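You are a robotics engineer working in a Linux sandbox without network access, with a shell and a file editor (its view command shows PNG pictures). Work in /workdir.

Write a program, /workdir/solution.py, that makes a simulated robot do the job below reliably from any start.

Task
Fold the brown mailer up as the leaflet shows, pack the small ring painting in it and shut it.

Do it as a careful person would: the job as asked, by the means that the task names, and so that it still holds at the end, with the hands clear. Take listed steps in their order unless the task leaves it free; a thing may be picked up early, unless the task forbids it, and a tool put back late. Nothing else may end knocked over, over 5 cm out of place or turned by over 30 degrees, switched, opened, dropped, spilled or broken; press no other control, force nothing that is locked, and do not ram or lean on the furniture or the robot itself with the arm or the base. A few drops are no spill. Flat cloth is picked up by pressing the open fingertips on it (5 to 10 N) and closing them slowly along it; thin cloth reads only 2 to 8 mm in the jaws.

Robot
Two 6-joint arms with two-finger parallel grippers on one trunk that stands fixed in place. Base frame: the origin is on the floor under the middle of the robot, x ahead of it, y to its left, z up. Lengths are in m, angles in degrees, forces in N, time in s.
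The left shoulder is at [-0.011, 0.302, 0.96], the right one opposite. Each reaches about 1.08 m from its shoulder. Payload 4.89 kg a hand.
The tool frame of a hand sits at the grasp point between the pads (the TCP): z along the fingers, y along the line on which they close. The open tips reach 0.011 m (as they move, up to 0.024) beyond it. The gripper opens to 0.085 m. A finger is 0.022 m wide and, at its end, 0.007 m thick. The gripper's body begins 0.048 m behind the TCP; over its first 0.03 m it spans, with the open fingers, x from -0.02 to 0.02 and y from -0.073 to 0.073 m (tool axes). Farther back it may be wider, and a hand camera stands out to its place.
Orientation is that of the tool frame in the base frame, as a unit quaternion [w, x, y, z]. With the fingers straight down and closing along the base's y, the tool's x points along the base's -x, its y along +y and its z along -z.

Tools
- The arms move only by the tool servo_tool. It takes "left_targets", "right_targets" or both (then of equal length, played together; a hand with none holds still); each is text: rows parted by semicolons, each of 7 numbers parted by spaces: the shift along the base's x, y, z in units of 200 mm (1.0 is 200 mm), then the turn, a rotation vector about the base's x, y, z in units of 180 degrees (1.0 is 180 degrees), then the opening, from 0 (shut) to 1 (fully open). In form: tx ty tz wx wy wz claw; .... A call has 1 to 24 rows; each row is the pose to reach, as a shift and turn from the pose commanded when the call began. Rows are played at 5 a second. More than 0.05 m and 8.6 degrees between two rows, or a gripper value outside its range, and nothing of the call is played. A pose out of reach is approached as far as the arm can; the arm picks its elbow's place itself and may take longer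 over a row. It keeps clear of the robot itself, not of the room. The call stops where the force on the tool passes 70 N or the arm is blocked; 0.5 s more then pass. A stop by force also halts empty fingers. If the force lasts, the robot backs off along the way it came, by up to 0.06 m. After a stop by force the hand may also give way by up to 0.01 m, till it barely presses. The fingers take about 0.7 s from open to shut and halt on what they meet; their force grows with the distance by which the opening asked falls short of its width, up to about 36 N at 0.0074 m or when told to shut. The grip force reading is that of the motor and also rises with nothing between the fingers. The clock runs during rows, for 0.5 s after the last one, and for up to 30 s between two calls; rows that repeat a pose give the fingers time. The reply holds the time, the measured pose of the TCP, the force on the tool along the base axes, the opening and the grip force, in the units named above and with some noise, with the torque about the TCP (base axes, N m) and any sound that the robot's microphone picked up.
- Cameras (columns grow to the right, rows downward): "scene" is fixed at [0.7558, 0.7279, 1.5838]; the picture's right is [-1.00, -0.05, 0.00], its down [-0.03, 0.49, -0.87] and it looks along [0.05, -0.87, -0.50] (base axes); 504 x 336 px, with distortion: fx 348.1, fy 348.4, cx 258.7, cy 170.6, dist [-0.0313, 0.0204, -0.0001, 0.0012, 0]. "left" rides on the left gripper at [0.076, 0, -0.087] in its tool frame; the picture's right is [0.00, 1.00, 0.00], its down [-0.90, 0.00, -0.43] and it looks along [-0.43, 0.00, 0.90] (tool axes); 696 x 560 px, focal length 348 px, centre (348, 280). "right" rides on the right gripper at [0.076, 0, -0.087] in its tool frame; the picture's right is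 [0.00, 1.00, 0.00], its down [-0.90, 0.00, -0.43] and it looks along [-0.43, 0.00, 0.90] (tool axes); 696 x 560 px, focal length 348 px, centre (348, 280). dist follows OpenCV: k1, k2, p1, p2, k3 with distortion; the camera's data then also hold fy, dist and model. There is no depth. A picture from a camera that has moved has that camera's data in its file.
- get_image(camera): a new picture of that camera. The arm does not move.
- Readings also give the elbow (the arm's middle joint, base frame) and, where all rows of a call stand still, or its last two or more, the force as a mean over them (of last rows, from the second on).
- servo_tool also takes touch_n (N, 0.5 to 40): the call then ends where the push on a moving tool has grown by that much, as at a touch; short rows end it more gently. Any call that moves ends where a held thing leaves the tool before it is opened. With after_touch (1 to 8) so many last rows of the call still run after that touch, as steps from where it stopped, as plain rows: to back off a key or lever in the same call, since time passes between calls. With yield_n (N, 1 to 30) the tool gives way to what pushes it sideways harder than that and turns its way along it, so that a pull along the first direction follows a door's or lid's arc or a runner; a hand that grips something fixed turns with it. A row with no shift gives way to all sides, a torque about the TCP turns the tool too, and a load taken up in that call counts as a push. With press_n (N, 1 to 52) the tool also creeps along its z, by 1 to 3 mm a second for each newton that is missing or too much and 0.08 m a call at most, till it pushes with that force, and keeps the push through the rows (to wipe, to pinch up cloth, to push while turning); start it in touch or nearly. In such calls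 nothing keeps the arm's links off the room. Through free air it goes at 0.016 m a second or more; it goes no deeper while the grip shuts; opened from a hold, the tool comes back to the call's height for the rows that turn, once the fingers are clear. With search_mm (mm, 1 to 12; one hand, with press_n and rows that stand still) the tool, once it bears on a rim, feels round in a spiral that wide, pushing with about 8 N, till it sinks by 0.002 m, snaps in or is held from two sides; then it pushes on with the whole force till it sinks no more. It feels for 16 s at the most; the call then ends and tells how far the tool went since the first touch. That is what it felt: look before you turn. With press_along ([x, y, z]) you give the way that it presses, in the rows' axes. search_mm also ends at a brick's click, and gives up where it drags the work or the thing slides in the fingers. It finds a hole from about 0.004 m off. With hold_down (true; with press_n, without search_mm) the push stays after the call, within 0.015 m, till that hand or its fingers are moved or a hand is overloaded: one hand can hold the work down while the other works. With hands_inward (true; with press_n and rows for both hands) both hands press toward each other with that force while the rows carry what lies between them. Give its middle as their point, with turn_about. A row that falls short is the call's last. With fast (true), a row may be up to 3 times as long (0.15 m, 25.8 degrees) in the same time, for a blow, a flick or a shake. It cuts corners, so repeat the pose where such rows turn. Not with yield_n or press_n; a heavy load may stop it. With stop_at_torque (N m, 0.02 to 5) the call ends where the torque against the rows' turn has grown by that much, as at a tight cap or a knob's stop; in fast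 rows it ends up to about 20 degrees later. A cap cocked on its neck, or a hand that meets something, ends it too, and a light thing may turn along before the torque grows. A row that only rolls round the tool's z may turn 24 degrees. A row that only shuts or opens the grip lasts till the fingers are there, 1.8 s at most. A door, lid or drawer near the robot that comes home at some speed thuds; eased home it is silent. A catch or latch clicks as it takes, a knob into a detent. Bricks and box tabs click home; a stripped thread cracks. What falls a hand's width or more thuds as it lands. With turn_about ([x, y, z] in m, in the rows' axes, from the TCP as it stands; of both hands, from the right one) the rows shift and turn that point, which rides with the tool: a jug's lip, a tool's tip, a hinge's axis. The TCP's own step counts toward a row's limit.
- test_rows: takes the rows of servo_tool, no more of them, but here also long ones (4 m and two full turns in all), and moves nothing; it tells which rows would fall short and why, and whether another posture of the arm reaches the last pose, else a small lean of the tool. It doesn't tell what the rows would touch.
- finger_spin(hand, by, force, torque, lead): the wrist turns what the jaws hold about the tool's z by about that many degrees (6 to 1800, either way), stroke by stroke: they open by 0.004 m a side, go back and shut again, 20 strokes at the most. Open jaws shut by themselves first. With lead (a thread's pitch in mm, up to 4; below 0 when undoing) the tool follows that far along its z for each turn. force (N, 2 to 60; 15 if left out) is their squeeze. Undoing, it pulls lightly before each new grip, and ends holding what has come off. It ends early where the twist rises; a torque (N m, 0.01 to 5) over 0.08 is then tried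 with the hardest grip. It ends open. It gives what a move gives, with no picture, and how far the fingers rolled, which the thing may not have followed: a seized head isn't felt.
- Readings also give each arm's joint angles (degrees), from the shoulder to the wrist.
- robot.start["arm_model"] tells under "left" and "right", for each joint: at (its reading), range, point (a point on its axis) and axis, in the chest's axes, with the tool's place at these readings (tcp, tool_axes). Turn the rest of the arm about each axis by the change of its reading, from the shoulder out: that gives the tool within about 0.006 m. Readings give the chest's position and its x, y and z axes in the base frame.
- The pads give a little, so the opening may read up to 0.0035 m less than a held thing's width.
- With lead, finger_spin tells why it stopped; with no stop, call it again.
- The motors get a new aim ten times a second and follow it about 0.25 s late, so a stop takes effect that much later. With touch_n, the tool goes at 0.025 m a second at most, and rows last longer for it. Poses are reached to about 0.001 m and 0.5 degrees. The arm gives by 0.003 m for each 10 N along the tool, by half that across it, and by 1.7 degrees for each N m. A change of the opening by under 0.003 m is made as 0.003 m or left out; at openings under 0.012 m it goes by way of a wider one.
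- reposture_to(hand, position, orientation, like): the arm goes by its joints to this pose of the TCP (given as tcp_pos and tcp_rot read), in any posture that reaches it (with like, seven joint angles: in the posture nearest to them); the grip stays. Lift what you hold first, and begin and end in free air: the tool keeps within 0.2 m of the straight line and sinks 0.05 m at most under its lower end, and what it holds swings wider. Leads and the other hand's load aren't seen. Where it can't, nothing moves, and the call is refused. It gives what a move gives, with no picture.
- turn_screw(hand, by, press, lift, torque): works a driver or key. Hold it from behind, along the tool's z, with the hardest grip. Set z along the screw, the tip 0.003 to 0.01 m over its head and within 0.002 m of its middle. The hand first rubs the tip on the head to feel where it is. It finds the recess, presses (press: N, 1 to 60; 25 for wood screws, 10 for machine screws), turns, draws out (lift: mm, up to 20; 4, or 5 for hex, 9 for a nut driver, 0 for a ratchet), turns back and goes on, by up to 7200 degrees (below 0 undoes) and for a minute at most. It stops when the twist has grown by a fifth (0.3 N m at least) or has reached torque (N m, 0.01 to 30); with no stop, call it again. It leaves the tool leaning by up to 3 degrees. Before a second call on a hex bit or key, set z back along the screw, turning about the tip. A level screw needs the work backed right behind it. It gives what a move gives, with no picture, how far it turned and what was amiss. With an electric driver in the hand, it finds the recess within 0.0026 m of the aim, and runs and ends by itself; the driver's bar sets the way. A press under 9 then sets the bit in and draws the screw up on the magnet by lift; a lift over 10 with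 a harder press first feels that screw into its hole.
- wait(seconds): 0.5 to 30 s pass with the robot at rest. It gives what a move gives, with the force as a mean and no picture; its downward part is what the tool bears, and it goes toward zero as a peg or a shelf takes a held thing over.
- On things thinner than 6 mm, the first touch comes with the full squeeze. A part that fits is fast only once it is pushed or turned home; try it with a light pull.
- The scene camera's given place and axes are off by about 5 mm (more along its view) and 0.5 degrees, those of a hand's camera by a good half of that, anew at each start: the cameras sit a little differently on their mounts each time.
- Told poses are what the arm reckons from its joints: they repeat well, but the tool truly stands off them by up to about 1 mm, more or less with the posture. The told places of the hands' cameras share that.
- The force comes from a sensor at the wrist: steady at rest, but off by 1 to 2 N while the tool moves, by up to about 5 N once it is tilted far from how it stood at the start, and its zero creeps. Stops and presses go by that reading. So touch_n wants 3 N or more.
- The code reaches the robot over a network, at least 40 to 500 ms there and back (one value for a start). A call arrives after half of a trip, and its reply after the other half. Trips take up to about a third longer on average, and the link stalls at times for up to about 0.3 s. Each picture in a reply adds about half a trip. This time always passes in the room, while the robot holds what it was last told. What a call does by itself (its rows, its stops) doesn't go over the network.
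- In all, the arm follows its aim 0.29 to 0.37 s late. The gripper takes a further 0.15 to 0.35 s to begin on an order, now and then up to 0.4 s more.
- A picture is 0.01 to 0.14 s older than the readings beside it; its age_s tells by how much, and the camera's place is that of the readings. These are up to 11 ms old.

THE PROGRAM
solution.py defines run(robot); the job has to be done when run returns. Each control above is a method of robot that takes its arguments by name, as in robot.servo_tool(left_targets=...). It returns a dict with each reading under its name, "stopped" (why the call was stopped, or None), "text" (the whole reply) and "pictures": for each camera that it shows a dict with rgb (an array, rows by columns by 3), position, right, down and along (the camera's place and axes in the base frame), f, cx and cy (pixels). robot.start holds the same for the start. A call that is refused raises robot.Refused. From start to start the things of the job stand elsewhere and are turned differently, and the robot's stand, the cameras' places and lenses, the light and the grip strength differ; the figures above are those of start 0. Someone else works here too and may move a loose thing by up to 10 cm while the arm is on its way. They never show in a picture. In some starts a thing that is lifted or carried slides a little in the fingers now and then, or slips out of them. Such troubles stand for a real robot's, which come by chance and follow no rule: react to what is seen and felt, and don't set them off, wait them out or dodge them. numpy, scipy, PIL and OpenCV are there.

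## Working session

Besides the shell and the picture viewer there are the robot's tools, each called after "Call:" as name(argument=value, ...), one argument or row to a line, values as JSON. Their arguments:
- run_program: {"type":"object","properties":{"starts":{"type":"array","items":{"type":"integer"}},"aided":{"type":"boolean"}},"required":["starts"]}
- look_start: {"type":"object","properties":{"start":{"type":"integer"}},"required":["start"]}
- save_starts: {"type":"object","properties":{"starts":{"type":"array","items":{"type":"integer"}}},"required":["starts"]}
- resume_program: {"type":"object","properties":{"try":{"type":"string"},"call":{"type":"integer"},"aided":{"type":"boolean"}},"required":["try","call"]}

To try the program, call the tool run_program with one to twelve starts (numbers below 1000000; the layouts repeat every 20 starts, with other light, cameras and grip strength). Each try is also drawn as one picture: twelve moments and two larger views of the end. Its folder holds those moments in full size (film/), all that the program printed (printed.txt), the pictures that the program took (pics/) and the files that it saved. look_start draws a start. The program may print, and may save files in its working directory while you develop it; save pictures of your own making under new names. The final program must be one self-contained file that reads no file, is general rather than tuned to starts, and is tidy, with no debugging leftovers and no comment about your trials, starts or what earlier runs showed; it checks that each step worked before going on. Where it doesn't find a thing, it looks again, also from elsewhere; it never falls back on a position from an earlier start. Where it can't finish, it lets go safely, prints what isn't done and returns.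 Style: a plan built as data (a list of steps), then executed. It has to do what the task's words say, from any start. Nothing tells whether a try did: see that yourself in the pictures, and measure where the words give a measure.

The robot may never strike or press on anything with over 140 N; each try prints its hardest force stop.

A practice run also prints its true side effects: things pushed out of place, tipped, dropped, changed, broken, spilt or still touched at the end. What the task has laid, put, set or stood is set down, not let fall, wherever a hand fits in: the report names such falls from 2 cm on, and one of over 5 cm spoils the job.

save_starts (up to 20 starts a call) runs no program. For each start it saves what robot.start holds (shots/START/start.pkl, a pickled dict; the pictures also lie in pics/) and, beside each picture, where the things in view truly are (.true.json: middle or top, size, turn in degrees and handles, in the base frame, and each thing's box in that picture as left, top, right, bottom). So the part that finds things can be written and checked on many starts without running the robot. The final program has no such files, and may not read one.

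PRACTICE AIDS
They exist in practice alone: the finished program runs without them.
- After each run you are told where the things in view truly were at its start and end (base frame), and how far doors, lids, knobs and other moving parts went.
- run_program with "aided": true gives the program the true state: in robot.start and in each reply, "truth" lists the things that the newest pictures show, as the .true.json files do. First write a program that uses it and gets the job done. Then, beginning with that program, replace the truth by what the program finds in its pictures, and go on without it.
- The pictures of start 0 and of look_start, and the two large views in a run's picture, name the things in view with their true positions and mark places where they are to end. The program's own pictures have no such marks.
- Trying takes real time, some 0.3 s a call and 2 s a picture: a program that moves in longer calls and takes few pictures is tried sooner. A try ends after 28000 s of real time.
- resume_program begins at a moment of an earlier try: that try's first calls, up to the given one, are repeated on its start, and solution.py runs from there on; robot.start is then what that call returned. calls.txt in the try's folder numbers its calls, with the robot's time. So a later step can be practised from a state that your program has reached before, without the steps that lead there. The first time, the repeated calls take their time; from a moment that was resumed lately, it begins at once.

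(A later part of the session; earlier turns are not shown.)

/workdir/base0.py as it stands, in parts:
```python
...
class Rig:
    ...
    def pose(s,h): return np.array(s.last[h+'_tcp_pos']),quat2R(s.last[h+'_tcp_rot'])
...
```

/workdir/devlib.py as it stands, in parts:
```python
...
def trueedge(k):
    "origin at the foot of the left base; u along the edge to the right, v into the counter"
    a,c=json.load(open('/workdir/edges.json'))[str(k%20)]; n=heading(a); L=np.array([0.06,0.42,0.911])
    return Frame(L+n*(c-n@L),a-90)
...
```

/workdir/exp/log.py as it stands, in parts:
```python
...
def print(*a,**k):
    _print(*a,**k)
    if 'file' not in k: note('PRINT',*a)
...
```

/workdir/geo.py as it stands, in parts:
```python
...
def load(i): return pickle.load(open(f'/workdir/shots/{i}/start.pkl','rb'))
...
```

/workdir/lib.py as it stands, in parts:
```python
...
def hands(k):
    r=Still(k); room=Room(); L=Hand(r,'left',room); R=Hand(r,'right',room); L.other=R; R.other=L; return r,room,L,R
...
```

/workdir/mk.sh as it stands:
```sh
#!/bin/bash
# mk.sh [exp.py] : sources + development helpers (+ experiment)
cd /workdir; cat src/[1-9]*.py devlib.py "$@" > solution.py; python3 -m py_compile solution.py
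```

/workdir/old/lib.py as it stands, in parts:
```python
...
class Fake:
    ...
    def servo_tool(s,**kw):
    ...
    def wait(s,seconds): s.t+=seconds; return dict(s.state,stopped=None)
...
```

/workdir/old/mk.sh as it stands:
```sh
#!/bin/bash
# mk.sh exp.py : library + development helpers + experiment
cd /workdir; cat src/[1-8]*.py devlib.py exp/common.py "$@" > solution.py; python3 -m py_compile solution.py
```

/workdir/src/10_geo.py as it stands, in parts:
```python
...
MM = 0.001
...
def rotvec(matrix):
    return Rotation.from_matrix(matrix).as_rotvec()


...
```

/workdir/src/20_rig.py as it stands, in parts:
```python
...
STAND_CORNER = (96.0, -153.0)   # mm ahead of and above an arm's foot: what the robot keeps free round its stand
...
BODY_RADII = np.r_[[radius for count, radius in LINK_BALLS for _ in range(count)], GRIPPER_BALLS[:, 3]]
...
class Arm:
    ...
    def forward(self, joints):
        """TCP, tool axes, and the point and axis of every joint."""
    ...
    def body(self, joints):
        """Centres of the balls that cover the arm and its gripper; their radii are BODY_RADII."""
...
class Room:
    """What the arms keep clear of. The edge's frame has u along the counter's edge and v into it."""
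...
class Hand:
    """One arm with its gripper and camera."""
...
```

```bash
cd /workdir; sed 's/  */ /g; s/\[ /[/g' runs/106_start69/log.txt | tail -48 | cut -c1-230; echo; sed 's/  */ /g; s/\[ /[/g' runs/106_start49/log.txt | tail -50 | head -34 | cut -c1-230; tail -22 runs/106_start69/calls.txt | cut -c1-200
```

```text
 AGREE 99%
 54 t125 l close_in/approach/touch [181.4 -29.4 2.4] w32.8 [-3.4 -1.3 0.2] 
 55 t127 l take_hold/shut_on/grip [181.3 -28.5 2.3] w2.8 [-3.5 -1.1 0.2] 
 56 t129 l bring/stroke/move [147.3 -83.6 1.8] w2.8 [-2.6 -0.9 -0.2] 
 57 t131 l stroke/let_go/grip [182.5 -28.6 2. ] w30.0 [-2.3 -1.5 -0.4] 
 58 t132 l stroke/let_go/move [182. -109.8 -6.4] w30.0 [-1.3 -0.3 -0.8] 
 59 t133 r look/view_of/travel [42.6 16.3 312.1] w84.8 [-0.7 -0.8 -0.9] 
 pic 19 look 
 SEE 88% err [-0.7 -0.1 -0.9] y0.2 moved [0. -0.] y0 
 61 t143 l take_hold/close_in/travel [109.4 -143.4 -6.6] w32.8 [-1.9 0.2 0.8] 
 62 t144 l take_hold/close_in/travel [103.3 -145.9 -6. ] w32.8 [-2.2 -0.4 0.2] 
 pic 20 confirm 
 AGREE 99%
 64 t149 l close_in/approach/touch [45.9 -89. 1.8] w32.8 [-2.8 -2. 1.1] 
 65 t151 l take_hold/shut_on/grip [45.3 -88.4 2.2] w2.8 [-3.3 -1.5 1.6] 
 66 t152 l bring/stroke/move [15.5 -121.6 3.1] w2.8 [-2.7 -0.8 0.8] 
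 67 t154 l stroke/let_go/grip [45.9 -88.2 2.3] w30.0 [-2.8 -0.7 0.9] 
 68 t156 l stroke/let_go/move [103.2 -146.3 -6.1] w30.0 [-2.9 0.4 0.9] 
 69 t157 r look/view_of/travel [42.4 16.5 311.8] w84.8 [-0.7 -0.5 -0.5] 
 pic 21 look 
 SEE 94% err [-0.5 -0.5 -0.1] y0.0 moved [1. 1.] y-0 
 71 t162 l take_hold/close_in/travel [103.5 -146.6 -5.9] w32.8 [-3. -0.1 1.7] 
 pic 22 confirm 
 AGREE 99%
 73 t166 l close_in/approach/touch [45.6 -89.2 2.3] w32.8 [-2.8 -2. 1. ] 
 74 t168 l take_hold/shut_on/grip [45. -88.6 2.3] w2.8 [-2.8 -1.9 1. ] 
 75 t170 l bring/stroke/move [53.1 -62.4 2. ] w2.8 [-2.8 -1.8 0.4] 
 76 t172 l stroke/let_go/grip [45.2 -88.1 2.1] w30.0 [-2.5 -2.1 1. ] 
 77 t173 l stroke/let_go/move [103.5 -146.1 -6.3] w30.0 [-3. -0.3 -0.7] 
 78 t174 r look/view_of/travel [46.8 22.2 312. ] w84.8 [-0.6 -0.8 -0.4] 
 pic 23 look 
 SEE 95% err [-0.4 -0.1 -0.1] y0.0 moved [-0. 1.] y0 
 80 t183 l take_hold/close_in/travel [262. 49.6 -5.4] w32.8 [-3.3 -0.3 2.5] 
 pic 24 confirm 
 AGREE 99%
 82 t187 l close_in/approach/touch [205.4 34.5 -0.6] w32.8 [-2.6 0.1 3.4] left hand out of reach, approached as far as the a:row 3 (row 3: the arm would meet the robot's body; short by 0.023 m and 6.0 degrees) 
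PRINT fold the front wall up: the left hand met something on its way
 83 t189 l withdraw/grip [133.4 24.7 -55.2] w0.0 [-4. 2.1 -2.2] stopped in row 3 (left hand): 
 84 t195 l withdraw [77.5 -78.2 -332.8] w0.0 [-117.7 -202.1 -160.4] the left upper arm leant on something, up to 814 N: stopped in row 1 (left hand): 
 85 t200 r look/view_of/travel [39.9 23.9 307.7] w84.8 [-0.9 0.7 -1. ] the left upper arm leant on something, up to 791 N: stopped in row 1 (left hand): 
PRINT fold the front wall up: the right hand was stopped (stopped in row 1 (left hand): the force on the tool passed its limit at 294 N (the readings are from after the stop) (upper arm on the robot's body); the commanded pose is 
 86 t207 r withdraw/grip [40. 24. 307.8] w84.8 [-0.7 -0.9 -1.1] the left upper arm leant on something, up to 825 N: stopped in row 1 (left hand): 
 87 t213 r withdraw [40. 24. 308.3] w84.8 [-0.3 -0.1 -0.3] the left upper arm leant on something, up to 811 N: stopped in row 1 (left hand): 
 88 t215 r look/view_of/travel [40. 24. 308.3] w84.8 [-0.1 -0.3 -0.6] the left upper arm leant on something, up to 626 N: stopped in row 1 (left hand): 
PRINT fold the front wall up: the right hand was stopped (stopped in row 1 (left hand): the force on the tool passed its limit at 297 N (the readings are from after the stop) (upper arm on the robot's body); the commanded pose is 
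 89 t219 r <module>/withdraw/grip [40. 24. 308.3] w84.8 [-0.3 -0.4 -0.5] the left upper arm leant on something, up to 626 N: stopped in row 1 (left hand): 
 90 t222 r _run_code/<module>/withdraw [40. 24. 308.3] w84.8 [-0.2 -0.2 -0.5] the left upper arm leant on something, up to 626 N: stopped in row 1 (left hand): 
PRINT Not done: fold the front wall up; fold the back wall up; fold the first two ears in; fold the other two ears in; roll the first side wall over and lock it; roll the other side wall over and lock it; stand the painting in the

 pic 14 confirm 
 AGREE 99%
 51 t133 l close_in/approach/touch [45.2 -88.8 2.5] w32.9 [2.4 -4.4 -0.9] 
 52 t135 l take_hold/shut_on/grip [44.7 -88.3 2.4] w2.8 [2.2 -4.2 -1.4] 
 53 t137 l bring/stroke/move [28.5 -74.1 1.9] w2.8 [2.1 -3.7 -1.3] 
 54 t139 l stroke/let_go/grip [45.4 -88.1 2.1] w30.1 [3.4 -3.1 -1.4] 
 55 t141 l stroke/let_go/move [102.7 -145.7 -6.1] w30.1 [2.5 -3.4 -0.7] 
 56 t142 r look/view_of/travel [49.9 27.2 312.4] w84.9 [0.2 -0.7 -0.4] 
 pic 15 look 
 SEE 94% err [0.3 -0.3 0.2] y-0.2 moved [0. 1.] y-0 
 58 t146 l take_hold/close_in/travel [146.3 -128.7 -6.2] w32.9 [1.6 -3. -0.1] 
 pic 16 confirm 
 AGREE 99%
 60 t150 l close_in/approach/touch [76.1 -88. 2.2] w32.9 [3.1 -3.1 -1.2] 
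 61 t153 l take_hold/shut_on/grip [75.5 -87.5 2.1] w2.8 [3.2 -3.1 -1.1] 
 62 t154 l bring/stroke/move [47.6 -114.2 2.1] w2.8 [3.1 -3. -1.7] 
 63 t157 l stroke/let_go/grip [75.4 -88.1 2. ] w30.1 [3.6 -2.7 -1.7] 
 64 t158 l stroke/let_go/move [146.2 -129. -6.5] w30.1 [2.2 -2.7 0. ] 
 65 t160 r look/view_of/travel [53.3 33.7 311.6] w84.9 [-0.1 0. -0.4] 
 pic 17 look 
 SEE 93% err [0.1 0.2 0.2] y-0.1 moved [-1. -0.] y0 
 67 t169 l take_hold/close_in/travel [253.3 69.5 -6.3] w32.9 [0.8 -1.7 0.3] 
 pic 18 confirm 
 AGREE 99%
 69 t173 l close_in/approach/touch [193.9 35. 1.1] w32.9 [1.9 -0.9 -0.4] left hand out of reach, approached as far as the a:row 3 (row 3: the arm would meet the robot's body; short by 0.013 m and 3.0 degrees) 
PRINT fold the front wall up: the left hand met something on its way
 70 t175 l withdraw/grip [158.1 -17.5 -94.2] w31.3 [-3.2 -0.6 -8.4] stopped in row 3 (left hand): 
 71 t178 l withdraw [196.9 -113.4 -247.8] w0.0 [-9.5 -18.1 -126.9] left hand out of reach, approached as far as the a:row 1 (row 1: joint 2, 3 at its end (1 is at the shoulder); short by 0.04 m and 0.0 degree the left upper arm le
 72 t179 r look/view_of/travel [53.2 33.5 312.1] w85.3 [0.2 0.5 -0.2] the left upper arm leant on something, up to 194 N: stopped in row 1 (left hand): 
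PRINT fold the front wall up: the right hand was stopped (stopped in row 1 (left hand): the arm was blocked (upper arm on the robot's body); the commanded pose is now the measured one)
 73 t181 r withdraw/grip [53. 33.5 311.5] w84.9 [0.1 -0.2 0.4] 
 74 t182 r withdraw [52.2 33.5 391. ] w84.9 [0.2 -0.2 0.2] 
 75 t184 r look/view_of/travel [53. 34.2 311.6] w84.9 [-0.2 0.5 0.5] 
 pic 19 look 
69 157.0 s servo_tool
70 157.1 s get_image
71 162.0 s servo_tool
72 162.2 s get_image
73 166.4 s servo_tool
74 168.4 s servo_tool
75 169.8 s servo_tool
76 171.6 s servo_tool
77 173.0 s servo_tool
78 174.2 s servo_tool
79 174.4 s get_image
80 183.2 s servo_tool
81 183.4 s get_image
82 186.7 s servo_tool
83 189.0 s servo_tool
84 195.0 s servo_tool
85 199.5 s servo_tool
86 207.1 s servo_tool
87 212.7 s servo_tool
88 215.4 s servo_tool
89 218.9 s servo_tool
90 222.5 s servo_tool
```

View /workdir/runs/106_start69/film.png

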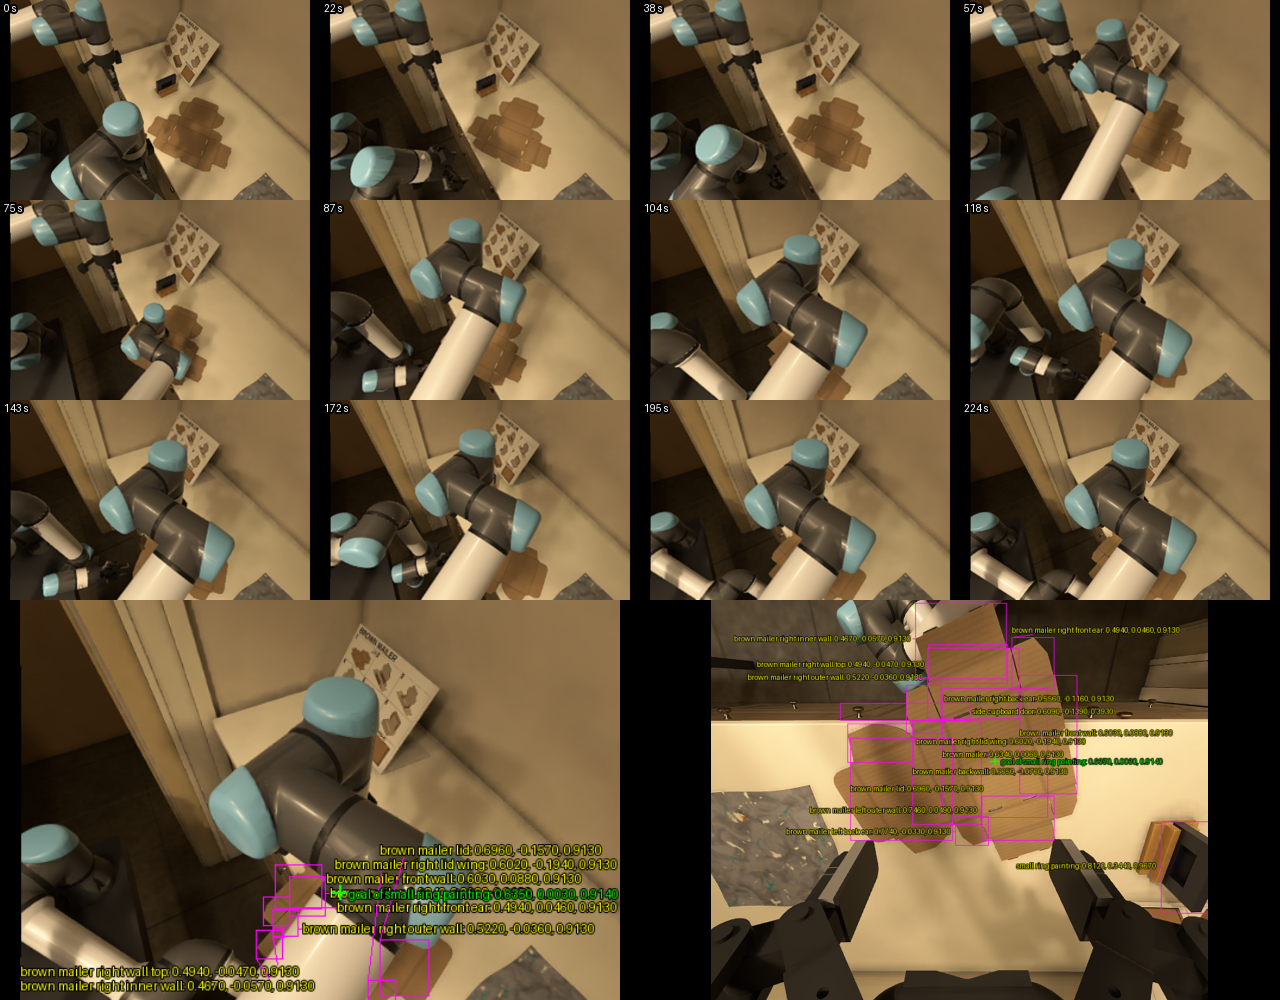

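```bash
cd /workdir; sed -n 60,290p src/70_moving.py
```

```text
def close_in(job, hand, ready, stand_off, thing="mailer"):
    """Go to the pose along the fingers, after a last glance at the thing."""
    hand.travel(backed(ready, stand_off), settle=1)
    job.confirm(thing)
    hand.approach(ready)


def shut_on(hand, thickness):
    hand.grip(0)
    if abs(hand.width - thickness) > 0.5 + thickness / 4:
        raise Trouble(f"the {hand.name} hand's fingers did not find what they were to hold")


def take_hold(job, hand, pose, opening, stand_off, thing="mailer"):
    close_in(job, hand, opened(pose, opening), stand_off, thing)
    shut_on(hand, CARD if thing == "mailer" else PAINTING_THICKNESS)


def let_go(hand, opening, way):
    """Open the fingers and draw them back."""
    hand.grip(opening)
    hand.move(backed(hand.pose, way))


def press_floor(job, above, force):
    """The right hand's shut fingers go to the card and press; `above` gives their pose for a height."""
    hand = job.right
    hand.travel(above(150), settle=1)
    job.confirm()
    hand.move(above(75))
    hand.approach(above(14))
    hand.touch(above(-6), 5)
    hand.press(force, hold=True)
    if hand.force[2] < force / 2 or abs(job.box.to_local(hand.tip)[2] - CARD) > 9:
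        raise Trouble("the right hand did not come to bear on the card")


def drag_blank(job):
    """Press on the flat blank and draw it to the counter's edge. The press also tells the counter's height."""
    hand, box = job.right, job.box
    station = job.edge.to_local(folding_station(job).to_base(BLANK_MIDDLE))[0]
    way = min((job.edge.at(station + along, WORK_DEPTH) - box.to_base(BLANK_MIDDLE) for along in range(-120, 161, 20)),
              key=lambda way: np.linalg.norm(way) / MM / 4 + crowding(
                  job, [Frame(box.origin + part * way, box.yaw) for part in np.linspace(0, 1, 8)]))
    spot = max(itertools.product((-40, 0, 40), (0, 30, 90)), key=lambda spot: -abs(job.edge.to_local(
        box.at(*spot) + way)[1] - WORK_DEPTH) - abs(spot[0]) - abs(spot[1] - 30))
    axes = max((tool_axes(dipping(job.edge.v, pitch), heading(job.edge.yaw + side))
                for pitch in (90, 80) for side in (-90, -45, -135, 0)),
               key=lambda axes: min(AMPLE_ROOM, hand.room_at(
                   [tip_pose(box.at(*spot, height), axes) for height in (150, 0)], job.left.joints)))
    press_floor(job, lambda height: tip_pose(box.at(*spot, height), axes), 17)
    height = hand.tip[2]
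    hand.press(17, moved(hand.pose, DRAG_LEAD * way), hold=True)
    height = min(height, hand.tip[2]) - MM * PRESSED_TIP
    hand.rise(20)
    if not job.height_felt:
        adjust_camera(job, height)
        job.height_felt = True
    job.note_mailer(state_of(Frame([*(box.origin + way)[:2], job.edge.origin[2]], box.yaw), job.folds))
    hand.move(moved(hand.pose, 0.07 * UP))


def crowding(job, frames, folds=None):
    """A cost for how near the mailer comes to other things in these places."""
    points = card_points(job.folds if folds is None else folds)
    short = [max(0.0, 25 - job.ground.gap(frame.to_base(points))) for frame in frames]
    return 5 * (max(short) + np.mean(short))


def course(job, goal, turn, middle, via=None):
    """The mailer's places on its way to the goal. It turns about its point `middle`: at `via`, or as it goes."""
    stops = [(job.box.to_base(middle), 0)] + ([] if via is None else [(via, 0), (via, turn)])
    stops += [(goal.to_base(middle), turn)]
    frames = [job.box]
    for (first, turned), (last, to_turn) in zip(stops, stops[1:]):
        count = int(np.ceil(max(np.linalg.norm(last - first) / 0.02, abs(to_turn - turned) / 7)))
        frames += [Frame(first + part * (last - first), job.box.yaw + turned + part * (to_turn - turned)).shifted(
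            -middle[0], -middle[1]) for part in np.arange(1, count + 1) / max(count, 1)]
    return frames


def blank_grips(job, frames):
    """Ways for the left hand to pinch the overhanging blank, each with its poses for as long as it overhangs."""
    for (u, v), side, way, camera in itertools.product(SPOTS, (1, -1), range(0, 360, 15), (1, -1)):
        overhanging = itertools.takewhile(lambda frame: job.edge.to_local(frame.at(side * u, v))[1] < -22
                                          and abs(wrap(frame.yaw + way - job.edge.yaw - 90)) < 55, frames)
        yield [pinch(frame, "base", {}, (side * u, v), way, camera, lift=0.7) for frame in overhanging]


def wall_grips(job, frames):
    """Ways for the right hand to carry the box along by its front wall."""
    for (u, way), camera in itertools.product(((0, 90), (20, 110), (-20, 70)), (1, -1)):
        yield [pinch(frame, "front", job.folds, (u, -84), way, camera, lift=0.5) for frame in frames]


def clear_of_card(job, pose):
    centres = pose[0] + MM * GRIPPER_BALLS[:, :3] @ pose[1].T
    return (distance.cdist(centres, job.room.things["mailer"]).min(axis=1) / MM - GRIPPER_BALLS[:, 3]).min() > 14


def alike(job, box, place):
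    miss = job.edge.to_local(box.origin) - job.edge.to_local(place.origin)
    return abs(miss[0]) < 20 and abs(miss[1]) < 8 and abs(wrap(box.yaw - place.yaw)) < 4


def stroke(job, goal, passed):
    """Slide the mailer toward the goal as far as one grip takes it, but not back to a place that it has `passed`."""
    hand, grips, middle, stand_off = ((job.left, blank_grips, BLANK_MIDDLE, 80) if job.flat else
                                      (job.right, wall_grips, np.zeros(3), 55))
    turn, along = wrap(goal.yaw - job.box.yaw), job.edge.to_local(goal.to_base(middle))[0]
    vias = [None] + [job.edge.at(along + u, depth) for u in range(-120, 161, 20)
                     for depth in ([WORK_DEPTH] if job.flat else [WORK_DEPTH, 50, 130])]
    courses = [course(job, goal, way, middle, via) for via in vias for way in (turn, turn - np.sign(turn) * 360)]
    for frames in sorted(courses, key=lambda frames: 3 * len(frames) + crowding(job, frames))[:12]:
        best = (0, -np.inf, None)
        for poses in sorted((poses for poses in grips(job, frames) if poses[1:] and clear_of_card(job, poses[0])),
                            key=len, reverse=True):
            if len(poses) < best[0] or best[:2] >= (len(poses), AMPLE_ROOM):
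                break
            rooms = np.minimum.accumulate([
                min(AMPLE_ROOM, hand.room_at(closing_in(pose, stand_off) + [poses[i - (i > 0)]], hand.other.joints))
                for i, pose in enumerate(poses)])
            count = int((rooms > 4).sum())
            best = max(best, (count, rooms[count - 1], poses[:count]), key=lambda option: option[:2])
        if best[0] >= min(4, len(frames)) and not any(alike(job, frames[best[0] - 1], place) for place in passed):
            take_hold(job, hand, best[2][0], 32, stand_off)
            hand.move(*best[2][1:])
            job.note_mailer(state_of(frames[best[0] - 1], job.folds))
            return let_go(hand, 30, stand_off)
    raise Trouble("no grip is found that would move the mailer on")


def bring(job, goal):
    """Slide the mailer about till it is seen at the goal."""
    passed = []
    while not alike(job, job.box, goal):
        if len(passed) == 10:
            raise Trouble("the mailer does not get to where it is needed")
        passed.append(job.box)
        if job.flat and job.edge.to_local(job.box.to_base(BLANK_MIDDLE))[1] > WORK_DEPTH + 30:
            drag_blank(job)
        else:
            stroke(job, goal, passed)
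        job.look()


def room_for(job, tasks):
    """The least room that the tasks leave: each is a hand, its poses, and the pose of the other hand meanwhile."""
    room = AMPLE_ROOM + 6
    for hand, poses, other in tasks:
        beside = None if other is None else hand.other.arm.solve(other)
        room = min(room, hand.room_at(poses, beside))
    return room


def worth(room):
    """What room is worth against other costs: the first few degrees count most."""
    return min(10 * room, 100 * room - 180)


def places(job, shifts, depths, turns):
    """Places for the mailer: shifted along the counter from where it is, at a depth from the edge, and turned."""
    here = job.edge.to_local(job.box.origin)[0]
    return [Frame(job.edge.at(here + shift, depth), job.edge.yaw + turn)
            for shift, depth, turn in itertools.product(shifts, depths, turns)]


def shift_to(job, place):
    return (place.origin - job.box.origin) @ job.edge.u / MM


def folding_station(job, side=1):
    """Where the tray is folded: at the counter's edge, with this side toward the robot."""
    def turned(box, side):
        return Frame(box.origin, box.yaw + 90 - 90 * side)

    def merit(place):
        tasks = [(job.left, [backed(ear_pinch(place, wall, angle), way) for angle, way in
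                             ((0, 70), (0, 0), (70, 0), (WALL_OVERFOLD, 0), (86, 60))], None) for wall in ENDS]
        for near in (1, -1):
            box = turned(place, near)
            hold = floor_hold(box, near, CARD)
            tasks += [(job.right, [floor_hold(box, near, 150), hold], None),
                      (job.left, [ear_push(box, near, end, 90) for end in (1, -1)], hold),
                      (job.left, side_raise(box, near)[::8] + side_roll(box, near, (45, 90)), hold)]
        clamp = ear_clamp(box, 1)
        tasks += [(job.right, [backed(clamp, 70), clamp], None),
                  (job.left, ear_draw(box, -1)[::5] + side_squeeze(box, -1)[:1], clamp)]
        return (worth(room_for(job, tasks)) - crowding(job, [place], {})
                - crowding(job, [Frame(place.origin, yaw) for yaw in range(0, 360, 20)], UPRIGHT) / 3
                - 10 * abs(wrap(place.yaw + 90 - job.edge.yaw)) - abs(shift_to(job, place)) / 20)

    if "folding" not in job.stations:
        job.stations["folding"] = max(places(job, range(-300, 301, 20), [WORK_DEPTH], (-90, -100, -80)), key=merit)
    return turned(job.stations["folding"], side)


def turned_station(job):
    return folding_station(job, -1)


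def packing_station(job):
    """Where the painting is put in: well on the counter, with the lid behind the box and so out of the way."""
    def merit(box):
        packing = 2 * best_pick(job, picks, box).merit() if picks else 0
        return packing - crowding(job, [box]) + (job.edge.to_local(box.origin)[1] - abs(shift_to(job, box) - 60)) / 10

    if "packing" not in job.stations:
        picks = painting_picks(job)
        job.stations["packing"] = max(places(job, range(-180, 221, 40), (100, 140), (0, -30)), key=merit)
    return job.stations["packing"]


def closing_station(job):
    """Where the box is shut: there both hands reach its lid."""
    def merit(box):
        flap = [flap_pinch(box, 0, 0), flap_pinch(box, -18, 104)]
        tasks = [(job.right, flap, None), (job.left, [backed(tray_hold(box), 60), tray_hold(box)], None),
                 (job.right, lid_tuck(box)[::2], None)]
        for side in (1, -1):
            holder, hold = job.left if side > 0 else job.right, lid_hold(box, side)
            tasks += [(holder, [backed(hold, 80), hold], None),
                      (holder.other, [wing_push(box, side, 0, 50), wing_push(box, side, WING_OVERFOLD)], hold)]
        return (worth(room_for(job, tasks)) - crowding(job, [box]) - abs(wrap(box.yaw - job.edge.yaw - 60)) / 3
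                + job.edge.to_local(box.origin)[1] - abs(shift_to(job, box)) / 50)

    if "closing" not in job.stations:
        job.stations["closing"] = max(places(job, range(-180, 211, 30), (WORK_DEPTH, 50), range(30, 91, 15)), key=merit)
    return job.stations["closing"]
```

```bash
cd /workdir; cat > solution.py <<'E'
import numpy as np
def run(robot):
    r=robot.start
    print(r['text'])
    print(robot.test_rows(left_targets="0 0 0 0 0 0 0.5")['text'])
    r=robot.servo_tool(left_targets="0 0 0 0 0 0 0.62")
    print(r['text'])
E
cat > q.py <<'E'
from lib import *
for run,n in (('106_start69',24),('106_start49',18)):
    e=pickle.load(open(f'runs/{run}/p{n:03d}.pkl','rb')); print(e['L'], e['R']['right_joint angles'])
r,room,L,R=hands(69); print(L.arm.range, L.arm.base,R.arm.base)
E
./py q.py
```

```text
{'left_tcp_pos': [0.4101, -0.2172, 0.9135], 'left_tcp_rot': [0.2, 0.286, 0.768, 0.537], 'left_ft_force': [2.6, 2.1, 2.5], 'left_wrist_torque': [-0.37, 0.36, 0.1], 'left_gripper_width': 0.0328, 'left_grip_force': 0.1, 'left_joint angles': [66.8, 62.3, 0.0, 40.1, 52.2, 147.6, 54.9], 'left_elbow': [0.2019, 0.071, 1.1572]} [22.7, 21.1, 0.0, 51.1, 72.1, 90.2, 22.6]
{'left_tcp_pos': [0.3991, -0.1782, 0.913], 'left_tcp_rot': [0.193, 0.276, 0.772, 0.539], 'left_ft_force': [-1.4, 1.3, 0.3], 'left_wrist_torque': [-0.11, -0.01, -0.23], 'left_gripper_width': 0.0329, 'left_grip_force': 0.0, 'left_joint angles': [66.2, 56.0, 0.0, 52.5, 57.4, 146.9, 55.9], 'left_elbow': [0.196, 0.095, 1.1981]} [22.4, 21.1, 0.0, 51.1, 72.0, 89.8, 22.6]
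[[-170.  170.]
 [ -95.  112.]
 [   2.  164.]
 [ -66.  273.]
 [-170.  170.]
 [-175.  175.]] [0.06   0.42   0.9601] [ 0.06   -0.42    0.9601]
```

Call:
resume_program(
  try="106_start69",
  call=82,
)

```text
start 69: the program ran to its end; ended at 189 s after 2 calls; force stops 1, the hardest at 379 N; side effects: pressed on the robot itself with the arm or base; pressed on side worktop with the arm or base; pressed on side door with the arm or base; picture: runs/107_start69/film.png
truly, at the start (base frame, m): brown mailer middle [0.745, -0.001, 0.913], turned -56.0 degrees; small ring painting middle [0.812, 0.344, 0.967], turned -177.0 degrees; brown mailer inside top [0.748, 0.001, 0.914], turned -56.0 degrees; brown mailer left front ear middle [0.608, 0.048, 0.913], turned to -0.0 degrees (shut 90.0, open 0.0); brown mailer front wall middle [0.672, -0.05, 0.913], turned to -0.0 degrees (shut 90.0, open 0.0); brown mailer left inner wall middle [0.646, 0.148, 0.913], turned to 0.0 degrees (shut 90.0, open 0.0); brown mailer right front ear middle [0.738, -0.147, 0.913], turned to -0.0 degrees (shut 90.0, open 0.0); brown mailer left wall top middle [0.662, 0.123, 0.913], turned to -0.0 degrees (shut 90.0, open 0.0); brown mailer left outer wall middle [0.678, 0.098, 0.913], turned to -0.0 degrees (shut 90.0, open 0.0); brown mailer left back ear middle [0.752, 0.144, 0.913], turned to -0.0 degrees (shut 90.0, open 0.0); brown mailer right outer wall middle [0.812, -0.101, 0.913], turned to -0.0 degrees (shut 90.0, open 0.0); brown mailer right wall top middle [0.828, -0.126, 0.913], turned to -0.0 degrees (shut 90.0, open 0.0); picture holder middle [0.812, 0.344, 0.928], turned -177.0 degrees; brown mailer back wall middle [0.818, 0.048, 0.913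], turned to -0.1 degrees (shut 90.0, open 0.0)
truly, at the end (base frame, m): brown mailer middle [0.621, -0.01, 0.913], turned -151.0 degrees; small ring painting middle [0.812, 0.344, 0.967], turned -177.0 degrees; brown mailer inside top [0.623, -0.014, 0.914], turned -151.0 degrees; brown mailer right inner wall middle [0.464, -0.096, 0.91], turned to -1.2 degrees (shut 90.0, open 0.0); brown mailer right wall top middle [0.49, -0.082, 0.912], turned to -1.0 degrees (shut 90.0, open 0.0); brown mailer right outer wall middle [0.516, -0.068, 0.912], turned to -0.7 degrees (shut 90.0, open 0.0); brown mailer right back ear middle [0.56, -0.143, 0.913], turned to 1.0 degrees (shut 90.0, open 0.0); brown mailer right front ear middle [0.477, 0.01, 0.913], turned to 0.1 degrees (shut 90.0, open 0.0); brown mailer right lid wing middle [0.617, -0.214, 0.913], turned to 1.0 degrees (shut 90.0, open 0.0); brown mailer back wall middle [0.663, -0.088, 0.913], turned to -0.0 degrees (shut 90.0, open 0.0); brown mailer lid middle [0.705, -0.164, 0.913], turned to 0.5 degrees (shut 90.0, open 0.0); brown mailer front wall middle [0.579, 0.067, 0.913], turned to 0.2 degrees (shut 90.0, open 0.0); brown mailer tuck flap middle [0.744, -0.236, 0.914], turned to 0.0 degrees (shut 90.0, open 0.0); side cupboard drawer middle [0.787, -0.139, 0.753], slid to 0.0 (shut 0.0, open 0.4); brown mailer left back ear middle [0.765, -0.031, 0.913], turned to -0.0 degrees (shut 90.0, open 0.0); brown mailer left outer wall middle [0.727, 0.047, 0.913], turned to -0.0 degrees (shut 90.0, open 0.0)
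truly, parts that move: brown mailer left front ear turns from 90 (shut) to 0 (open) degrees: -0 at the start, -0 to 0.1 on the way, 0.1 at the end; brown mailer front wall turns from 90 (shut) to 0 (open) degrees: -0 at the start, -0.2 to 0.2 on the way, 0.2 at the end; brown mailer left inner wall turns from 90 (shut) to 0 (open) degrees: 0 at the start, 0 to 0 on the way, 0 at the end; brown mailer right front ear turns from 90 (shut) to 0 (open) degrees: -0 at the start, -0 to 0.1 on the way, 0.1 at the end; brown mailer left wall top turns from 90 (shut) to 0 (open) degrees: -0 at the start, -0 to -0 on the way, 0 at the end; brown mailer left outer wall turns from 90 (shut) to 0 (open) degrees: -0 at the start, -0 to -0 on the way, -0 at the end; brown mailer left back ear turns from 90 (shut) to 0 (open) degrees: -0 at the start, -0 to 0.1 on the way, -0 at the end; brown mailer right outer wall turns from 90 (shut) to 0 (open) degrees: -0 at the start, -0.7 to 0.1 on the way, -0.7 at the end
t: 186.7
left_tcp_pos: [0.4476, -0.174, 0.9129]
left_tcp_rot: [0.234, 0.258, 0.696, 0.628]
left_ft_force: [2.2, 1.4, 3.4]
left_wrist_torque: [-0.43, 0.37, 0.13]
left_gripper_width: 0.0328
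left_grip_force: 0.1
left_joint angles: [63.9, 67.3, 0.0, 36.0, 27.7, 156.2, 76.9]
left_elbow: [0.2262, 0.0651, 1.1241]
left hand out of reach, approached as far as the arm can: row 3 (row 3: the arm would meet the robot's body; short by 0.023 m and 6.0 degrees)
right_tcp_pos: [0.5863, -0.0553, 1.2341]
right_tcp_rot: [0.0, 0.0, 1.0, -0.003]
right_ft_force: [0.5, 0.7, -0.4]
right_wrist_torque: [-0.08, 0.05, 0.0]
right_gripper_width: 0.0848
right_grip_force: 0.1
right_joint angles: [22.7, 21.2, 0.0, 51.0, 72.1, 90.3, 22.7]
right_elbow: [0.1991, -0.3542, 1.356]
left joints allow a turn about the tool's z of: [0.0, 0.0]
chest position: [0.0, -0.0, 0.9601]
chest axes: [[1.0, 0.0, 0.0], [0.0, 1.0, 0.0], [0.0, 0.0, 1.0]]
every row is in reach
t: 189.1
left_tcp_pos: [0.4792, -0.1437, 0.7727]
left_tcp_rot: [0.287, 0.149, 0.673, 0.665]
left_ft_force: [-25.6, 50.5, -245.7]
left_mean force: [4.86, 0.23, -3.24]
left_wrist_torque: [11.28, -13.09, -3.48]
left_gripper_width: 0.0168
left_grip_force: 0.0
left_joint angles: [60.5, 94.3, 0.0, 5.6, 3.1, 155.2, 107.2]
left_elbow: [0.2631, 0.048, 0.928]
right_tcp_pos: [0.5887, -0.0541, 1.2314]
right_tcp_rot: [-0.003, 0.0, 1.0, -0.004]
right_ft_force: [2.2, 2.2, -1.9]
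right_mean force: [0.32, 0.84, -0.34]
right_wrist_torque: [-0.25, 0.25, 0.01]
right_gripper_width: 0.0848
right_grip_force: 0.0
right_joint angles: [22.7, 21.3, 0.0, 51.1, 72.1, 90.2, 22.7]
right_elbow: [0.2, -0.354, 1.3561]
left joints allow a turn about the tool's z of: [150.0, -80.0]
chest position: [0.0012, 0.0008, 0.96]
chest axes: [[1.0, 0.0005, -0.001], [-0.0005, 1.0, -0.0008], [0.001, 0.0008, 1.0]]
stops so far: 1, the hardest at 379 N
stopped in row 1 (left hand): the force on the tool passed its limit at 379 N (the readings are from after the stop); the commanded pose is now the measured one
```

```bash
cd /workdir; cat > q.py <<'E'
from lib import *
r,room,L,R=hands(69); room.edge=trueedge(9)
for j in ([66.8, 62.3, 40.1, 52.2, 147.6, 54.9],[63.9, 67.3, 36.0, 27.7, 156.2, 76.9]):
    j=np.array(j); b=L.arm.body(j)
    ahead,above=np.maximum((b-L.arm.base)[:,::2]/MM-STAND_CORNER,0).T
    g=distance.cdist(b,R.arm.body(np.array([22.7,21.2,51,72.1,90.3,22.7])))/MM-BODY_RADII[:,None]-BODY_RADII
    print(np.c_[np.arange(len(b)),b/MM,BODY_RADII,np.hypot(ahead,above)-BODY_RADII,g.min(1),g.argmin(1)].round(0)[9:])
E
./py q.py; cat fake.py | head -90; sed -n 1,75p src/50_poses.py; sed -n 1,12p src/70_moving.py
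```

```text
[[   9.  142.   46. 1158.   65.  286.  184.    6.]
 [  10.  202.   71. 1158.   65.  289.  221.    6.]
 [  11.  223.   21. 1146.   48.  297.  202.    6.]
 [  12.  245.  -29. 1134.   48.  290.  173.    6.]
 [  13.  266.  -79. 1122.   48.  285.  153.    6.]
 [  14.  288. -130. 1110.   48.  282.  143.    6.]
 [  15.  310. -180. 1097.   48.  280.  146.    5.]
 [  16.  331. -230. 1085.   48.  281.  158.    5.]
 [  17.  353. -281. 1073.   48.  283.  180.    5.]
 [  18.  294. -306. 1073.   50.  250.  126.    5.]
 [  19.  236. -331. 1073.   50.  228.   82.    4.]
 [  20.  279. -324. 1018.   50.  194.  121.    1.]
 [  21.  323. -318.  962.   50.  178.  157.    1.]
 [  22.  331. -308.  958.   42.  189.  175.    2.]
 [  23.  340. -298.  953.   42.  192.  183.    2.]
 [  24.  348. -288.  948.   42.  196.  192.    2.]
 [  25.  383. -248.  976.   22.  261.  249.    2.]
 [  26.  363. -272.  892.   22.  201.  233.    2.]
 [  27.  368. -266.  937.   22.  227.  233.    2.]
 [  28.  313. -256.  947.   18.  193.  183.    2.]
 [  29.  292. -235.  947.   20.  175.  163.    2.]]
[[   9.  167.   36. 1124.   65.  252.  188.    6.]
 [  10.  226.   65. 1124.   65.  260.  231.    6.]
 [  11.  250.   16. 1111.   48.  270.  220.    6.]
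 [  12.  274.  -33. 1098.   48.  266.  199.    6.]
 [  13.  298.  -82. 1085.   48.  265.  186.    5.]
 [  14.  322. -131. 1073.   48.  265.  183.    5.]
 [  15.  346. -180. 1060.   48.  268.  190.    5.]
 [  16.  370. -229. 1047.   48.  273.  207.    5.]
 [  17.  394. -278. 1034.   48.  281.  232.    5.]
 [  18.  337. -306. 1034.   50.  240.  181.    2.]
 [  19.  280. -334. 1034.   50.  209.  123.    1.]
 [  20.  318. -307.  980.   50.  187.  154.    2.]
 [  21.  356. -281.  927.   50.  183.  193.    2.]
 [  22.  365. -270.  926.   42.  198.  211.    2.]
 [  23.  374. -260.  924.   42.  206.  221.    2.]
 [  24.  383. -249.  923.   42.  213.  231.    2.]
 [  25.  412. -215.  964.   22.  278.  283.    2.]
 [  26.  406. -222.  874.   22.  237.  285.    2.]
 [  27.  404. -225.  920.   22.  250.  275.    2.]
 [  28.  348. -216.  923.   18.  206.  226.    2.]
 [  29.  327. -195.  922.   20.  186.  209.    2.]]
from lib import *
import sys
class Fake:
    "kinematics only"
    class Refused(Exception): pass
    def __init__(s,k):
        s.start=startdata(k); s.t=0; s.state=dict(s.start); s.calls=0; s.pics=0; s.least={}
        s.arms={n:Arm(s.start['arm_model'][n],np.array(s.start['chest position'])) for n in ('left','right')}
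        s.j={n:np.array(s.start[n+'_joint angles'])[s.arms[n].used] for n in s.arms}; s.bad=[]; s.job=None; s.gap=999; s.slack=999; s.cg=999
    def servo_tool(s,**kw):
        r={k:v for k,v in s.state.items() if k.startswith(('left_','right_','chest'))}; r['stopped']=None; s.calls+=1
        for n,a in s.arms.items():
            if n+'_targets' not in kw: continue
            p0,R0,_,_=a.forward(s.j[n]); rows=[[float(x) for x in t.split()] for t in kw[n+'_targets'].split(';')]
            assert len(rows)<=24
            if kw.get('touch_n',9)<9: rows[-1]=[x*0.5 for x in rows[-1][:6]]+rows[-1][6:]; r['stopped']='touch'
            o='left' if n=='right' else 'right'; ob=s.arms[o].body(s.j[o])
            for x in rows:
                j=a.solve((p0+0.2*np.array(x[:3]),from_rotvec(np.pi*np.array(x[3:6]))@R0))
                if j is None or np.abs(j-s.j[n]).max()>60 or a.slack(j)<-3: r[n+' hand out of reach']='fake %s'%(None if j is None else j.round()); break
                s.j[n]=j; b=a.body(j); s.sg=min(s.sg,a.gap_to_stand(b[11:],BODY_RADII[11:])); s.ride(n,a,j,b,x[6]); s.slack=min(s.slack,a.slack(j)); s.gap=min(s.gap,(distance.cdist(b,ob)/MM-BODY_RADII[:,None]-BODY_RADII).min()); s.cg=min(s.cg,s.job.room.gap_to_counter(b[3:],BODY_RADII[3:])); s.tg=min(s.tg,s.job.room.gap_to_things(b[3:-7],BODY_RADII[3:-7]))
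            s.t+=0.2*len(rows)+0.9
            p,R,_,_=a.forward(s.j[n]); q=Rotation.from_matrix(R).as_quat(); w=rows[-1][6]*0.085
            r[n+'_tcp_pos']=p; r[n+'_tcp_rot']=q[[3,0,1,2]]; r[n+'_gripper_width']=max(w,s.thick); r[n+'_joint angles']=np.insert(s.j[n],2,0); r[n+'_ft_force']=[0,0,17]
        r['heard']='click'; r['t']=s.t; s.state=r; return r
    thick=0.003; held=None; rg=999
    def ride(s,n,a,j,b,w):
        import sys
        f=sys._getframe(2); names=[]
        while f: names.append(f.f_code.co_name); f=f.f_back
        if 'stroke' not in names or w>0.01 or 'travel' in names or 'go_home' in names: s.held=None; return
        p,R,_,_=a.forward(j)
        if s.held is None: s.held=(s.job.room.things['mailer']-p)@R
        s.rg=min(s.rg,(distance.cdist(b[3:-7],p+s.held@R.T).min(axis=1)/MM-BODY_RADII[3:-7]).min())
G=globals()
def survey_(job):
    S=pickle.load(open(f'/workdir/shots/{job.robot.k}/survey.pkl','rb')); job.room.edge=Frame(*S['E']); job.note_mailer(S['box']); job.note_painting({**S['painting'],'heel':0.0})
    job.ground=Ground.__new__(Ground); job.ground.edge=job.edge; job.ground.gaps=S['gaps']; job.height_felt=True; job.robot.job=job
def pic_(job,*a): job.robot.pics+=1
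Job.look_for_painting=lambda job: [job.view_of(painting_pose(job.painting)[0],a,380) for a in (-90,0)]
Job.picture=pic_
def rec_(job,view,hoped):
    f={**job.folds,**hoped}
    if ('front ear',1) in f and not any(k[0]=='inner' for k in f): f.update(front=72,back=64)
    job.note_mailer(state_of(job.box,f)); return True
Job.recognise=rec_
Job.confirm=pic_
_th=take_hold
def take_hold_(job,hand,pose,o,s,thing='mailer'):
    job.robot.thick=0.003 if thing=='mailer' else 0.017; _th(job,hand,pose,o,s,thing)
_st=stroke
def stroke_(job,goal,p):
    a=job.box; job.robot.track=[]; _st(job,goal,p); b=job.box; f=lambda x:'(%d,%d,%d)'%(*job.edge.to_local(x.origin)[:2],wrap(x.yaw-job.edge.yaw))
    job.robot.notes.append(f(b)+'g%d'%job.ground.gap(job.room.things['mailer']))
import lib
_pp=best_pick
def pp_(job,*a):
    x=_pp(job,*a); job.robot.pick='%s%d/%d room %.0f'%(x[0].name[0],x[1],x[2][2],x.room); return x
lib.best_pick=pp_
_tr=Hand.travel
def travel_(h,goal,*a,**k):
    try: _tr(h,goal,*a,**k)
    except Trouble:
        if os.environ.get('WHY'): explain(h,[h.pose,goal]); explain(h.other,[h.other.pose])
        raise
Hand.travel=travel_
lib.take_hold=take_hold_; lib.stroke=stroke_
def fake(k,upto=99,quiet=False):
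    r=Fake(k); r.k=k; r.notes=[]; job=Job(r); survey_(job); t=time.time(); out=[]
    for i,step in enumerate(PLAN[1:upto],1):
        r.gap=r.slack=r.cg=r.tg=r.sg=999; r.thick=0.003
        try:
            if step.station: bring(job,step.station(job))
            r.tg=999
            step.action(job,*step.arguments); job.look(step.folds)
        except Trouble as e:
            out.append('FAIL %d %s: %s'%(i,step.name,e)); break
        if r.gap<25 or r.slack<3 or r.cg<4: out.append('%d:arms %.0f slack %.0f counter %.0f'%(i,r.gap,r.slack,r.cg))
        if r.tg<(10 if i!=8 else 99): out.append('%d:THING %.0f'%(i,r.tg))
        if r.sg<16: out.append('%d:STAND %.0f'%(i,r.sg))
        if r.rg<17: out.append('%d:RIDE %.0f'%(i,r.rg))
        r.rg=999
        if step.action is stand_painting: r.notes.append('P%s'%r.pick)
        if step.action is lay_painting: job.note_painting(state_of(job.box,dict(lean=0,heel=0)))
        if step.action is shut_lid: job.view_of(job.box.at(0, 0, WALL), job.box.yaw - job.edge.yaw + 135, 380, (42, 54)); out.append('cam %s'%job.box.to_local(job.right.pose[0]+job.right.pose[1]@CAMERA_PLACE).round())
    print(k,'t=%.0f calls %d pics %d cpu %.0f'%(r.t,r.calls,r.pics,time.time()-t),' '.join(r.notes),'|','; '.join(out),flush=True)
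    return job
if __name__=='__main__':
    for k in map(int,sys.argv[1:]): fake(k)


# ---------------------------------------------------------------- poses of the hands

ENDS = {"front": -1, "back": 1}
WALL_OVERFOLD, EAR_OVERFOLD, WING_OVERFOLD = 147.0, 145.0, 148.0    # card springs back by about 60 degrees


def dipping(way, pitch):
    """The unit vector that points `pitch` degrees below the level direction `way`."""
    return way * cosd(pitch) - UP * sind(pitch)


def vantage(target, azimuth, slant, span):
    """The camera `span` mm from the target, which it sees above the open fingers."""
    inward = -heading(azimuth)
    axes = tool_axes(dipping(inward, 108 - slant), -inward)
    return target - MM * span * dipping(inward, 90 - slant) - axes @ CAMERA_PLACE, axes, FULL_OPEN


def pinch(box, panel, folds, spot, way, camera, lift=0.0):
    """The pads on both faces of a panel. The tips' `spot` and the fingers' `way` are given on the flat blank."""
    turn, shift = fold(folds)[panel]
    axes = box.axes @ turn @ tool_axes(heading(way), camera * heading(way + 90))
    return tip_pose(box.to_base(turn @ [*spot, CARD / 2] + shift + lift * UP), axes)


def dip(angle):
    """While the card that they raise is still low, the fingers point down a little: the wrist then clears the stand."""
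    return max(0.0, 14 - angle / 4)


def ear_pinch(box, wall, angle):
    """The ear on side +1 is the handle by which a wall is folded."""
    end, ear = ENDS[wall], (f"{wall} ear", 1)
    return pinch(box, ear, {wall: angle, ear: dip(angle)}, (116, 85 * end), 180 + 30 * end, end, lift=1.0)


def floor_hold(box, side, height):
    """The shut fingers over the box's floor, leaning away from `side`, where the other hand works."""
    return tip_pose(box.at(-38 * side, -10, height), tool_axes(dipping(side * box.u, 70), -side * box.u))


def sweep(hinge, radius, angle, pitch, gap):
    """Where the shut fingertips, dipping by `pitch`, push an upright tab that has turned in by `angle`."""
    along, normal = np.array([cosd(angle), -sind(angle)]), np.array([sind(angle), cosd(angle)])
    stand_off = CARD / 2 + gap + PAD_HALF_WIDTH * abs(normal[1]) + TIP_THICKNESS * sind(pitch) * normal[0]
    return hinge + radius * along + stand_off * normal


def ear_push(box, side, end, angle, gap=0.0):
    u, v = sweep((90, BASE_V + 1), 42, angle, 42, gap)
    return tip_pose(box.at(side * u, end * v, 13), tool_axes(dipping(-side * box.u, 42), -box.v))


def ear_draw(box, side):
    """Each finger comes down on one ear of this side; as the fingers close, they pull both walls upright."""
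    return [tip_pose(box.at(side * u, 0, height), tool_axes(-UP, side * box.u), opening) for u, height, opening in
            ((98, 100, 85), (98, 66, 85), (97, 55, 85), (96, 51, 76), (95, 49, 66), (94, 47, 58))]


def ear_clamp(box, side):
    """The tips of both ears of this side between the pads; held so, the ears keep both walls as they stand."""
    return tip_pose(box.at(side * 90, 8, 12), tool_axes(dipping(box.v, 58), box.v))


def side_pose(box, side, u, height, pitch, opening=0.0):
    """At a side wall, with the pad's end of the lower, or outer, finger at `u` and `height`."""
    inward = -side * box.u
    middle = box.at(side * u, -8, height) + MM * opening / 2 * dipping(inward, pitch - 90)
    return tip_pose(middle, tool_axes(dipping(inward, pitch), -box.v), opening)


def side_raise(box, side, lever=100):
    """From under the side panel, `lever` mm from its crease: raise the outer wall, then open the fingers against it.


# ---------------------------------------------------------------- finding things and moving the mailer about

WORK_DEPTH = 70.0   # mm from the counter's edge to the mailer's middle: a finger then fits under its near side
PRESSED_TIP = 2.2   # mm above the counter that a fingertip reads when it presses on the flat card
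DRAG_LEAD = 1.24    # the fingertips creep on the card, so they go this much farther than it is to go
# Where the flat blank can be pinched, on either side of it.
SPOTS = [(45, -88), (75, -88), (116, -85), (116, -95), (182, -28), (182, 28), (120, 86), (118, 95), (103, 190),
         (45, 256), (0, 256)]
```

```bash
cd /workdir; cat > exp/selfc.py <<'E'
def run(robot):
    S=pickle.load(open('/workdir/runs/106_start69/step00.pkl','rb'))
    class Rb: start={**robot.wait(seconds=0.5),**S['model']}
    room=Room(); L=Hand(Rb,'left',room); rng=np.random.default_rng(0); out=[]
    def txt(rows): return ";".join(" ".join(f"{x:.5f}" for x in (*(p-L.pose[0])/0.2,*rotvec(a@L.pose[1].T)/np.pi,o/85)) for p,a,o in rows)
    j0=L.joints
    for i in range(260):
        j=j0+np.r_[rng.uniform(-25,0),rng.uniform(-25,0),rng.uniform(0,30),rng.uniform(-90,90),0,rng.uniform(-130,110)]; j[4]=rng.uniform(125,166)
        rows=[(*L.arm.forward(j0+p*(j-j0))[:2],32) for p in np.linspace(0,1,13)[1:]]
        try: r=robot.test_rows(left_targets=txt(rows))
        except robot.Refused as e: print(e); continue
        out.append((j0,j,r['text']))
        if i<8: print(j.round(),{k:v for k,v in r.items() if k!='text'},r['text'][:300])
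    pickle.dump(out,open('selfc.pkl','wb'))
E
./mk.sh exp/selfc.py
```

```text
(no output)
```

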